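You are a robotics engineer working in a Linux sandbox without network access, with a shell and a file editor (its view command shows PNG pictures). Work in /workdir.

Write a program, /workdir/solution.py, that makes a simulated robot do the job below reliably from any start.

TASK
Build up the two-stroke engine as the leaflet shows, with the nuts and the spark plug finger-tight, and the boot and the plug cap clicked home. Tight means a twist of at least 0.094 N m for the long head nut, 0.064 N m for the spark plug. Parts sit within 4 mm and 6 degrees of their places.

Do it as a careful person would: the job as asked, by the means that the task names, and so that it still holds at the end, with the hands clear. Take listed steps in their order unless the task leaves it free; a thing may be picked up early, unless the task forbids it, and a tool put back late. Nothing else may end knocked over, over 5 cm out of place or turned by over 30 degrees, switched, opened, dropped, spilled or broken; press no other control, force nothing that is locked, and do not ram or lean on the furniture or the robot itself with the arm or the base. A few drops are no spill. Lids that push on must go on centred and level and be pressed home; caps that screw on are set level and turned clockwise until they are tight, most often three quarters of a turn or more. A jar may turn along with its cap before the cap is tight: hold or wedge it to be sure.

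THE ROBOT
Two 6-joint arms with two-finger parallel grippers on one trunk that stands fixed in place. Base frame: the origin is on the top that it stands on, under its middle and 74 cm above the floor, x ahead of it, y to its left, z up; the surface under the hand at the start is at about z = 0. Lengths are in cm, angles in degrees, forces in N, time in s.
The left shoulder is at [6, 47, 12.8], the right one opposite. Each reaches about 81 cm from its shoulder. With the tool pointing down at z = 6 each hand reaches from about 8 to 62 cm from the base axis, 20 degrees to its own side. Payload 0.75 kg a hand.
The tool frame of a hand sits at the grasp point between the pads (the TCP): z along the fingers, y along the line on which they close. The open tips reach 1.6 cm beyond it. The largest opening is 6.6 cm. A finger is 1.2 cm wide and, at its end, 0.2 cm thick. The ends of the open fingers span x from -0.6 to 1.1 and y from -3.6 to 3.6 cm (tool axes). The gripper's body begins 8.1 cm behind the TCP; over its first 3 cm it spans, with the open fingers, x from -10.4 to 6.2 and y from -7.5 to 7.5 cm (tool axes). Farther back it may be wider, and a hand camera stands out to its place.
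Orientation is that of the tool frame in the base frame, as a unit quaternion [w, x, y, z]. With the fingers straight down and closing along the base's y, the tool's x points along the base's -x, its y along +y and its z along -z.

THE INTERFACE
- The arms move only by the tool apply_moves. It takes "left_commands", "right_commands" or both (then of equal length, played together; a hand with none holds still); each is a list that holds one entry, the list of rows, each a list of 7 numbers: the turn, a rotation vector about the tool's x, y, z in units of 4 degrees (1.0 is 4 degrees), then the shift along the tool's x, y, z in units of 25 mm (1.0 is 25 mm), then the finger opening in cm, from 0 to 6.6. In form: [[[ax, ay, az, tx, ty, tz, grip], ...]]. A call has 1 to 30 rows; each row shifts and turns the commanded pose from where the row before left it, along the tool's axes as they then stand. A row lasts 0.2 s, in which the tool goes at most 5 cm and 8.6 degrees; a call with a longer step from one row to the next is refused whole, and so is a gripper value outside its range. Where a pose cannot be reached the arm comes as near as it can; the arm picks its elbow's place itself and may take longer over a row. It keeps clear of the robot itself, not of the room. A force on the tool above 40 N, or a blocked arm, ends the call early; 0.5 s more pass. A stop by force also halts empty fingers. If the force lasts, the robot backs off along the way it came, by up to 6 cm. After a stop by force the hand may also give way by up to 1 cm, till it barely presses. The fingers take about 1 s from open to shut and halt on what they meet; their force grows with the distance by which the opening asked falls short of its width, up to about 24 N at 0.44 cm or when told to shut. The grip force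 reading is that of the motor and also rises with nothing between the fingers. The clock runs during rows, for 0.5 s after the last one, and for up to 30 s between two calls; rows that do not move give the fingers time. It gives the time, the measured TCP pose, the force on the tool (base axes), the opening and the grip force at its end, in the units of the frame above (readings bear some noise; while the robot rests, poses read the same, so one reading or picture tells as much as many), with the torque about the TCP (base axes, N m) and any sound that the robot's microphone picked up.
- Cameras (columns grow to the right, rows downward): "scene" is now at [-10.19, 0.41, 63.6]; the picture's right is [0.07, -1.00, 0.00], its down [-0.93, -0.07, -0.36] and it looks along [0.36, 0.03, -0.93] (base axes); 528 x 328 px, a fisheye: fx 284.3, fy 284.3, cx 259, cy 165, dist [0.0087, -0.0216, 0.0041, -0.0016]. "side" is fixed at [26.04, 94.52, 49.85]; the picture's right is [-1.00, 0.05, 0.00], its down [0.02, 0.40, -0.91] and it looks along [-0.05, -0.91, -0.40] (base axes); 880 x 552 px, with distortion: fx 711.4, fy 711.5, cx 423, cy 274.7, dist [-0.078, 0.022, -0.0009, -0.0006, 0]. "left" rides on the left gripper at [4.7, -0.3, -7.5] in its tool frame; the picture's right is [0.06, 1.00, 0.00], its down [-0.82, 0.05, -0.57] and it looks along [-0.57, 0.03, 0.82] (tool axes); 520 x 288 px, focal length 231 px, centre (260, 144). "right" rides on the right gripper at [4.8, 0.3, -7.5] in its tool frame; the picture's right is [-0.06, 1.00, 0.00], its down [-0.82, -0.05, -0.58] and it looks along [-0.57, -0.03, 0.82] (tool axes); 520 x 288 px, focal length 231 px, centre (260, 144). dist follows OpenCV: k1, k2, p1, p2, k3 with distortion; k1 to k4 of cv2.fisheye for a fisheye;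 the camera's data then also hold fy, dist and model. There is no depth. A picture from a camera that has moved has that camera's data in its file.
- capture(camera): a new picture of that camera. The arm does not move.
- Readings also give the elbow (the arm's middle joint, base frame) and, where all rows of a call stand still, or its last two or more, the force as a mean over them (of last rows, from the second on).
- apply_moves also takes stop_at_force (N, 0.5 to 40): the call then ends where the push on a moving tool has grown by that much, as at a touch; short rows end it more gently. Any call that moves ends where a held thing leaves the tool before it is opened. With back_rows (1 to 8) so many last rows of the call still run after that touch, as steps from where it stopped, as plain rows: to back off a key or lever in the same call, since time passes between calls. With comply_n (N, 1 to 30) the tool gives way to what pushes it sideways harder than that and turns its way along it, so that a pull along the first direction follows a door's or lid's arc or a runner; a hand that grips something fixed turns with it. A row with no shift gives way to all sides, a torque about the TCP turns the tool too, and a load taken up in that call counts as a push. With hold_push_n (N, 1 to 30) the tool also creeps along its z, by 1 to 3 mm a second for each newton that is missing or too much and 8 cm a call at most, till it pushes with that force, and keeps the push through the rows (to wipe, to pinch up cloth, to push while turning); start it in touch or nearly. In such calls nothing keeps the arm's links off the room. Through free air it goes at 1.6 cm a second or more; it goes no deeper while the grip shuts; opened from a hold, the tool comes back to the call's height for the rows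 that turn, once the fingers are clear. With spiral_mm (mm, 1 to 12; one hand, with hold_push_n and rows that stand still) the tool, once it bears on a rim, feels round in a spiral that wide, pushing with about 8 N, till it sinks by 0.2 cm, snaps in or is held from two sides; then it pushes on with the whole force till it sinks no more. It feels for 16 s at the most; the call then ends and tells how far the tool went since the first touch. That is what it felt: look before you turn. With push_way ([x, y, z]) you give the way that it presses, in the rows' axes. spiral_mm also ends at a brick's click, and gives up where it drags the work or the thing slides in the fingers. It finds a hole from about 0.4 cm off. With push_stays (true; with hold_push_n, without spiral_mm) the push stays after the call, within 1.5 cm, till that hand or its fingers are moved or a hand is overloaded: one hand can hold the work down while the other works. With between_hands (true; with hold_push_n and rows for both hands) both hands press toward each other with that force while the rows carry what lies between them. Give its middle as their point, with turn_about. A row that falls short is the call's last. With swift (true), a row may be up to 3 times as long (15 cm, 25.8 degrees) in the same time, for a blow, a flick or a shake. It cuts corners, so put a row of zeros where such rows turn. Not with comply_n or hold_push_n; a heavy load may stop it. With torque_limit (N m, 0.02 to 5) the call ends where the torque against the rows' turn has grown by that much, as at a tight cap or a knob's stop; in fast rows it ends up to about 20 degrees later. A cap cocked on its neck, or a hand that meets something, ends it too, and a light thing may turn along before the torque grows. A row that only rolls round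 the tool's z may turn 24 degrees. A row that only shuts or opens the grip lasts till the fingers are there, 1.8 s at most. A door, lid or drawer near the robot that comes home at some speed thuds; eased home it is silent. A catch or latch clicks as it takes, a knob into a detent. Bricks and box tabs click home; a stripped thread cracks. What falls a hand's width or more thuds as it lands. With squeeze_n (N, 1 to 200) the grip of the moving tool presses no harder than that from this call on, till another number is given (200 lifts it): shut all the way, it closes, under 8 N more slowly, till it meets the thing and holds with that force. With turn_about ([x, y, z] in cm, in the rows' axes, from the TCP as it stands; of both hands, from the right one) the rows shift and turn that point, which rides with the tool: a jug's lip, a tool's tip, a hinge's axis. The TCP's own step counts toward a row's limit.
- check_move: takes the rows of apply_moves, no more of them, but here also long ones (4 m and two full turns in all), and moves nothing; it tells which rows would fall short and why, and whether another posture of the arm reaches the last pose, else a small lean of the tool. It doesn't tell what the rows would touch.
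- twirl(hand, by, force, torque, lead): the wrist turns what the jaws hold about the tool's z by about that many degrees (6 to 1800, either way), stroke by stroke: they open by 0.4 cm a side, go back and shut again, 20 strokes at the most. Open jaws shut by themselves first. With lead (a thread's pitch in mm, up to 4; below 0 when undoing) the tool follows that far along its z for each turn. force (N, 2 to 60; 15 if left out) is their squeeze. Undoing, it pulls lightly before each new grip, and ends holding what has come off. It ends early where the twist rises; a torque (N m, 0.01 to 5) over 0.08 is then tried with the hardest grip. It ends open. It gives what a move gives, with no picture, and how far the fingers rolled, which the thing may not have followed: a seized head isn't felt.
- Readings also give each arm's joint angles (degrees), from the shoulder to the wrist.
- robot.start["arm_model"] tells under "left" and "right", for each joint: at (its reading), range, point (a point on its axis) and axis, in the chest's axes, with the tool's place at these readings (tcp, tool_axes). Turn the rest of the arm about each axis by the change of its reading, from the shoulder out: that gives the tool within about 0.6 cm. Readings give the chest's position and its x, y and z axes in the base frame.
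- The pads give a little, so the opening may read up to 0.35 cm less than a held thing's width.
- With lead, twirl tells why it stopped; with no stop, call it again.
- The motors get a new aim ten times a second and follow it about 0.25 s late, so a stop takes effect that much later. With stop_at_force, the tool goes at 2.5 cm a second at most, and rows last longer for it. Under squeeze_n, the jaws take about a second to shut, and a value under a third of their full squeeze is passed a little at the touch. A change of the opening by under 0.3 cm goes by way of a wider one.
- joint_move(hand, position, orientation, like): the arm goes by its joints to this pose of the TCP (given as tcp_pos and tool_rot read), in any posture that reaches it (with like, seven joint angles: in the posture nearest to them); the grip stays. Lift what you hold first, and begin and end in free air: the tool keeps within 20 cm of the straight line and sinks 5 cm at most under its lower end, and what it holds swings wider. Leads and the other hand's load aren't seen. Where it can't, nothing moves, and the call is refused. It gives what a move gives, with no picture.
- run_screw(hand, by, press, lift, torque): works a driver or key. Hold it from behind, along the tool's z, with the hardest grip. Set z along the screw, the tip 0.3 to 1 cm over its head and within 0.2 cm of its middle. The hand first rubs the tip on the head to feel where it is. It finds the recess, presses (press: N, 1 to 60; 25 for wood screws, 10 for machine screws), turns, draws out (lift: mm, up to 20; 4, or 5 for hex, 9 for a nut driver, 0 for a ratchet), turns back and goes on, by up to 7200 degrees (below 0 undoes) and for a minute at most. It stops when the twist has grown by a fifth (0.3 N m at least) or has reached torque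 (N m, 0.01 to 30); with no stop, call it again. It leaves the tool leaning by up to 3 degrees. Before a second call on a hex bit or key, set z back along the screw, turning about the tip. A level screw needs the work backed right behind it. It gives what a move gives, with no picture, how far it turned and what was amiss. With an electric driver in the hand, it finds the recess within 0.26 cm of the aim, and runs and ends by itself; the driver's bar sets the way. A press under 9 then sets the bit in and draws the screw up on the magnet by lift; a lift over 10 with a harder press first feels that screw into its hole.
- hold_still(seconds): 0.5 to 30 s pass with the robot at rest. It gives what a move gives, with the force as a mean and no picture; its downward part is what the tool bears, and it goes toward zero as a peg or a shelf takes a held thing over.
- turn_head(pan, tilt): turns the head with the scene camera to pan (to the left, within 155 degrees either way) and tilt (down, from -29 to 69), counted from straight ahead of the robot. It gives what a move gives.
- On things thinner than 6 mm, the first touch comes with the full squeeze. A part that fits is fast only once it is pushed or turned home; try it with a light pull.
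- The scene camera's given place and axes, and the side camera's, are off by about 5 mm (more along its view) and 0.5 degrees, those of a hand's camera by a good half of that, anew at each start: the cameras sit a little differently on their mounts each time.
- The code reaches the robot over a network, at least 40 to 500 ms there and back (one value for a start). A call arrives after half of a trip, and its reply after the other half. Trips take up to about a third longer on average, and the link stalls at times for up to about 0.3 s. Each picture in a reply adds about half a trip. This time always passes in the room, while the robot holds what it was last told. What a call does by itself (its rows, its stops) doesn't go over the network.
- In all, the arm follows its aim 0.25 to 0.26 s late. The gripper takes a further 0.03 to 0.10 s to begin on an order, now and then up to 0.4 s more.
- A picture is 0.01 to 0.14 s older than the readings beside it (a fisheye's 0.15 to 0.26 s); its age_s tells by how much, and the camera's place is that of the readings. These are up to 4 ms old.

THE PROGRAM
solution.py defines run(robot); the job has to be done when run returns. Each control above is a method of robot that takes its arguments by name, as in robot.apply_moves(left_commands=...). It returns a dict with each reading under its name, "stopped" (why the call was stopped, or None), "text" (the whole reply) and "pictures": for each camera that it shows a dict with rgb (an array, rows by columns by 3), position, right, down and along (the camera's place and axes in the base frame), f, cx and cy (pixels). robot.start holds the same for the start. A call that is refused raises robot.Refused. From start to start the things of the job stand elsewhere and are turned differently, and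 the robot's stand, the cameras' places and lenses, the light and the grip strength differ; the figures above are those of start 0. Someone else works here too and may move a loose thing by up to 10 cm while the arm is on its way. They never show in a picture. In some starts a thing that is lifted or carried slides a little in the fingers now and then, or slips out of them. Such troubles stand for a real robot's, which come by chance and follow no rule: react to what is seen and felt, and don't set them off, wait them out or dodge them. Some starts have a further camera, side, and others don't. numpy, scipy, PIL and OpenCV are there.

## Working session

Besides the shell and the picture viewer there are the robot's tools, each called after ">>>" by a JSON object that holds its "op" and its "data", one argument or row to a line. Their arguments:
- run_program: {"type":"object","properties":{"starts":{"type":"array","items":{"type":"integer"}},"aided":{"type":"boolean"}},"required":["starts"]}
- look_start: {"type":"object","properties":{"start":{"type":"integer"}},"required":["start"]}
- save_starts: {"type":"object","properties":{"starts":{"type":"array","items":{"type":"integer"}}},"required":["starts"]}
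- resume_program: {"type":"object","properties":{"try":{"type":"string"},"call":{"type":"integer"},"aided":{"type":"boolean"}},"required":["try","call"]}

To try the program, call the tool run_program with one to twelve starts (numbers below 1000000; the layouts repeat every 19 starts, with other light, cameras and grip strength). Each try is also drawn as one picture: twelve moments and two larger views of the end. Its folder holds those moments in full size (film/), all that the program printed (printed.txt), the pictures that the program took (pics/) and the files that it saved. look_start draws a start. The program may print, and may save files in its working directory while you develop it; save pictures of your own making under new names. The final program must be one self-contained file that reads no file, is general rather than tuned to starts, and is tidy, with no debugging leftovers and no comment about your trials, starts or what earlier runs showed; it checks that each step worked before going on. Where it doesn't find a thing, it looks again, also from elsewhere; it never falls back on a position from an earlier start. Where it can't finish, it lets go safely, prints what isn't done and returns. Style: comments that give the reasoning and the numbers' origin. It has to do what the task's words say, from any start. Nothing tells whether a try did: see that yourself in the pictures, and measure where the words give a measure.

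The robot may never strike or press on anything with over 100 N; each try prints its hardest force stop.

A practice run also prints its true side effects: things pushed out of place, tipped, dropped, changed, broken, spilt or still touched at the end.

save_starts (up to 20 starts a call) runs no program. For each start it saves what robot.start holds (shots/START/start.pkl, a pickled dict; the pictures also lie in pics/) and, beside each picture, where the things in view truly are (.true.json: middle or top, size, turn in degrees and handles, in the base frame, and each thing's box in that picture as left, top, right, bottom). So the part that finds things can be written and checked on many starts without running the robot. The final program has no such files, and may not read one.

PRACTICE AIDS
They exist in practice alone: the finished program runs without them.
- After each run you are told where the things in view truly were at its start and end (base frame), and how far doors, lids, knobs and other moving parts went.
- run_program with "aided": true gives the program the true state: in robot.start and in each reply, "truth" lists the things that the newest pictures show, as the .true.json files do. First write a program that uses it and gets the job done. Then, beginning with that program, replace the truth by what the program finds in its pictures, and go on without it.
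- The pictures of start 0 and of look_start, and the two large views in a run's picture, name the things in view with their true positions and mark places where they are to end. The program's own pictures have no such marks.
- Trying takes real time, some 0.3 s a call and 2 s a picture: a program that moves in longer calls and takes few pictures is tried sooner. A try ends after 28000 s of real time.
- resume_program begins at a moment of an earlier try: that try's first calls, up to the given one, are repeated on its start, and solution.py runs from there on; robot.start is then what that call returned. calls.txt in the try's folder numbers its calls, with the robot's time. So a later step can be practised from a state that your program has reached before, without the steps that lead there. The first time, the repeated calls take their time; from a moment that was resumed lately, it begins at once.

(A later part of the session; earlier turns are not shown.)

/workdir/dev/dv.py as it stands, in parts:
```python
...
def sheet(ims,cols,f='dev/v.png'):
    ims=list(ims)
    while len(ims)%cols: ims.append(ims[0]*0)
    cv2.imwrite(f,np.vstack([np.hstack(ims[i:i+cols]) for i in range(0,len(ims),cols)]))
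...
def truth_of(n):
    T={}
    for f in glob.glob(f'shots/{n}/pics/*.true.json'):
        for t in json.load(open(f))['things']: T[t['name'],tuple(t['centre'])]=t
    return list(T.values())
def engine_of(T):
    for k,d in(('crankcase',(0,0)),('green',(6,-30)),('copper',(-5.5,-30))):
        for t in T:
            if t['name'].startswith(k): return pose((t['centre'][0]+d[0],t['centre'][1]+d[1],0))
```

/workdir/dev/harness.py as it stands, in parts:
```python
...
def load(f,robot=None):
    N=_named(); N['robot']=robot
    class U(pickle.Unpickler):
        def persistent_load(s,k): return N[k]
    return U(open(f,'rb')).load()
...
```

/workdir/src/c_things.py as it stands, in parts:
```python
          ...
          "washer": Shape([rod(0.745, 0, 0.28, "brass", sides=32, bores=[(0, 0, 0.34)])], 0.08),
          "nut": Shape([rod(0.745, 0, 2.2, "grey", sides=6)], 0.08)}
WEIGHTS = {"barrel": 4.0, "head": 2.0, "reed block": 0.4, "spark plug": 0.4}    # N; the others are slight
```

```bash
cd /workdir; cat > dev/t.py <<'EOF'
exec(open('dev/dv.py').read())
seen={}
for n in range(19):
    T=truth_of(n); E=engine_of(T)[:2,3]; row=f'{n:2d} E{E} '
    for t in T:
        seen.setdefault(t['name'],{k:v for k,v in t.items() if k not in('name','box')})
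    for k,s in (('finned','B'),('cylinder head','H'),('reed','R'),('rubber','Bo'),('spark','P'),('red plug','C'),('long','n')):
        for t in T:
            if t['name'].startswith(k): c=t['centre']; row+=f"{s}({c[0]:.0f},{c[1]:.0f}"+(f",t{t['tilt']}" if t['tilt']>2 else '')+') '
    print(row)
for k,v in seen.items(): print(k,str(v)[:230])
EOF
python dev/t.py
```

```text
 0 E[19.5  1.5] B(26,20) H(34,-17,t17) R(4,19) Bo(36,16,t90) P(28,-22) C(25,-40) n(30,-5) n(32,-34) n(32,1) n(30,-45) 
 1 E[29.5  1.5] B(45,17,t15) H(42,-34) R(27,50,t136) Bo(9,15) P(40,-2) C(18,-20) n(20,10) n(12,-15) n(16,-37) n(28,-12) 
 2 E[19.5  1.5] B(32,1) H(33,-24) R(32,17) Bo(23,16) P(29,-10) C(21,-32) n(10,1) n(6,-16) n(9,-29) n(4,-23) 
 3 E[34.5 -3.5] B(47,8) H(46,-45,t6) R(21,18) Bo(37,36,t19) P(30,-46) C(50,-23) n(31,-34) n(17,-32) n(50,-17,t90) n(6,-29) 
 4 E[29.5  6.5] B(36,25) H(44,-11,t15) R(15,22) Bo(18,-8) P(20,-0) C(26,-24) n(26,-30) n(14,-23) n(47,-20) n(14,-17) 
 5 E[29.5  6.5] B(36,25) H(47,-33) R(14,20) Bo(11,-14) P(39,-24) C(32,-20) n(14,-22) n(45,-20) n(38,-0) n(31,-33) 
 6 E[34.5  6.5] B(38,26) H(19,-25,t6) R(27,49,t72) Bo(24,16) P(47,-1) C(52,-33) n(44,-40) n(51,-2) n(33,-12) n(48,-15) 
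 7 E[29.5  1.5] B(43,23) H(24,-45) R(16,27) Bo(43,-6) P(47,-10,t72) C(48,-28) n(39,-20) n(32,-14) n(39,4) n(37,-12) 
 8 E[34.5  6.5] B(43,28) H(46,-39) R(18,30) Bo(45,6) P(23,-11) C(7,-19) n(43,-28) n(44,-8) n(36,-11) n(15,-8) 
 9 E[34.5 -3.5] B(41,15) H(19,-22,t6) R(48,16) Bo(31,-21) P(46,-43) C(51,-16) n(23,7) n(37,-36) n(47,-7) n(52,-41) 
10 E[29.5  1.5] B(47,33,t9) H(42,-18) R(20,16,t49) Bo(43,10) P(12,-14,t96) C(18,-21) n(34,-33) n(18,8) n(37,-33) n(20,-36) 
11 E[34.5  6.5] B(18,31,t9) H(16,-4) R(31,46) Bo(51,22,t90) P(44,-23) C(53,-26) n(50,-14) n(45,-20) n(8,-19) n(44,-35) 
12 E[29.5  1.5] B(42,19) H(10,-18) R(13,18) Bo(27,39) P(42,7) C(37,-40) n(20,-34) n(48,-20) n(18,-15) n(36,-17) 
13 E[34.5  6.5] B(48,12) H(40,-40) R(24,23) Bo(14,18) P(55,-23,t95) C(24,-4) n(6,-19) n(21,-12) n(21,-9,t90) n(44,-22) 
14 E[34.5  6.5] B(41,25) H(46,-23) R(21,26) Bo(52,30) P(32,-37) C(23,-38) n(28,-30) n(25,7) n(45,-1) 
15 E[34.5  6.5] B(41,25) H(37,-30) R(18,38,t72) Bo(50,16,t20) P(51,-16) C(20,-23) n(45,-8) n(24,-13) n(40,-21) n(43,-30) 
16 E[24.5  1.5] B(31,20) H(4,-16) R(42,4,t72) Bo(41,27,t90) P(33,-40) C(13,-32) n(34,-26) n(27,-29) n(19,-45) 
17 E[34.5 -3.5] B(51,26,t9) H(36,-44,t10) R(51,9,t72) Bo(21,-18,t21) P(21,-44) C(30,-17) n(52,-34) n(47,-13) n(23,-3) n(48,-6) 
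18 E[29.5  1.5] B(9,22) H(6,-30) R(41,1) Bo(32,41,t23) P(28,-23) C(46,-16) n(36,-36) n(19,-18) n(22,-12) n(21,-43) 
green base gasket {'centre': [13.5, 31.5, 2.0], 'size': [7.0, 5.8, 0.2], 'yaw': -90.0, 'tilt': 0, 'foot_top_z': [1.9, 2.1]}
finned cylinder barrel {'centre': [26.0, 19.7, 4.2], 'size': [12.0, 5.8, 6.6], 'yaw': -90.0, 'tilt': 0, 'foot_top_z': [0.9, 7.5]}
copper head gasket {'centre': [25.0, 31.5, 2.0], 'size': [6.6, 5.8, 0.2], 'yaw': -90.0, 'tilt': 0, 'foot_top_z': [1.9, 2.1]}
cylinder head {'centre': [33.9, -17.1, 2.2], 'size': [10.4, 5.8, 2.8], 'yaw': 92.0, 'tilt': 17, 'foot_top_z': [0.0, 4.5]}
thick head washer {'centre': [12.0, -21.0, 2.0], 'size': [1.5, 1.5, 0.3], 'yaw': -90.0, 'tilt': 0, 'foot_top_z': [1.8, 2.1]}
reed valve block {'centre': [4.4, 19.1, 2.4], 'size': [4.6, 4.4, 4.8], 'yaw': -33.0, 'tilt': 0, 'foot_top_z': [0.0, 4.8]}
long head nut {'centre': [29.7, -5.3, 2.1], 'size': [1.3, 1.5, 2.3], 'yaw': -34.0, 'tilt': 0, 'foot_top_z': [0.9, 3.2]}
spark plug {'centre': [27.5, -22.0, 4.3], 'size': [1.9, 1.9, 6.7], 'yaw': -5.0, 'tilt': 0, 'foot_top_z': [0.9, 7.6]}
red plug cap {'centre': [24.9, -40.3, 2.7], 'size': [1.9, 1.9, 5.3], 'yaw': -144.0, 'tilt': 0, 'foot_top_z': [0.0, 5.3]}
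rubber inlet boot {'centre': [36.4, 16.2, 1.6], 'size': [3.3, 3.1, 3.2], 'yaw': 97.0, 'tilt': 90, 'foot_top_z': [-0.7, 3.8]}
crankcase {'centre': [19.5, 1.5, 11.5], 'size': [22.0, 13.0, 21.2], 'yaw': -90.0, 'tilt': 0, 'foot_top_z': [0.9, 22.1]}
```

```bash
cd /workdir; sed -i 's/"nut": Shape(\[rod(0.745, 0, 2.2, "grey", sides=6)\], 0.08)/"nut": Shape([rod(0.745, 0, 2.3, "grey", sides=6)], 0.08)/' src/c_things.py
cat > dev/t.py <<'EOF'
exec(open('dev/dv.py').read()); exec(open('dev/harness.py').read())
import os
def raw(run,n,crop,sc):
    d=load(f'runs/{run}/dbg/pre{n}.pkl')[4]; x0,y0,x1,y1=crop
    return cv2.resize((255*(d['rgb'][y0:y1,x0:x1,::-1]/255.)**.7).astype(np.uint8),None,fx=sc,fy=sc,interpolation=cv2.INTER_CUBIC)
L=[('009_start8',271),('009_start8',276),('009_start8',290),('009_start8',297),('011_start8',4),('009_start5',297),('009_start2',297),('009_start12',376)]
sheet([raw(r,n,(180,70,340,260),2.4) for r,n in L],4)
EOF
python dev/t.py
```

```text
(no output)
```

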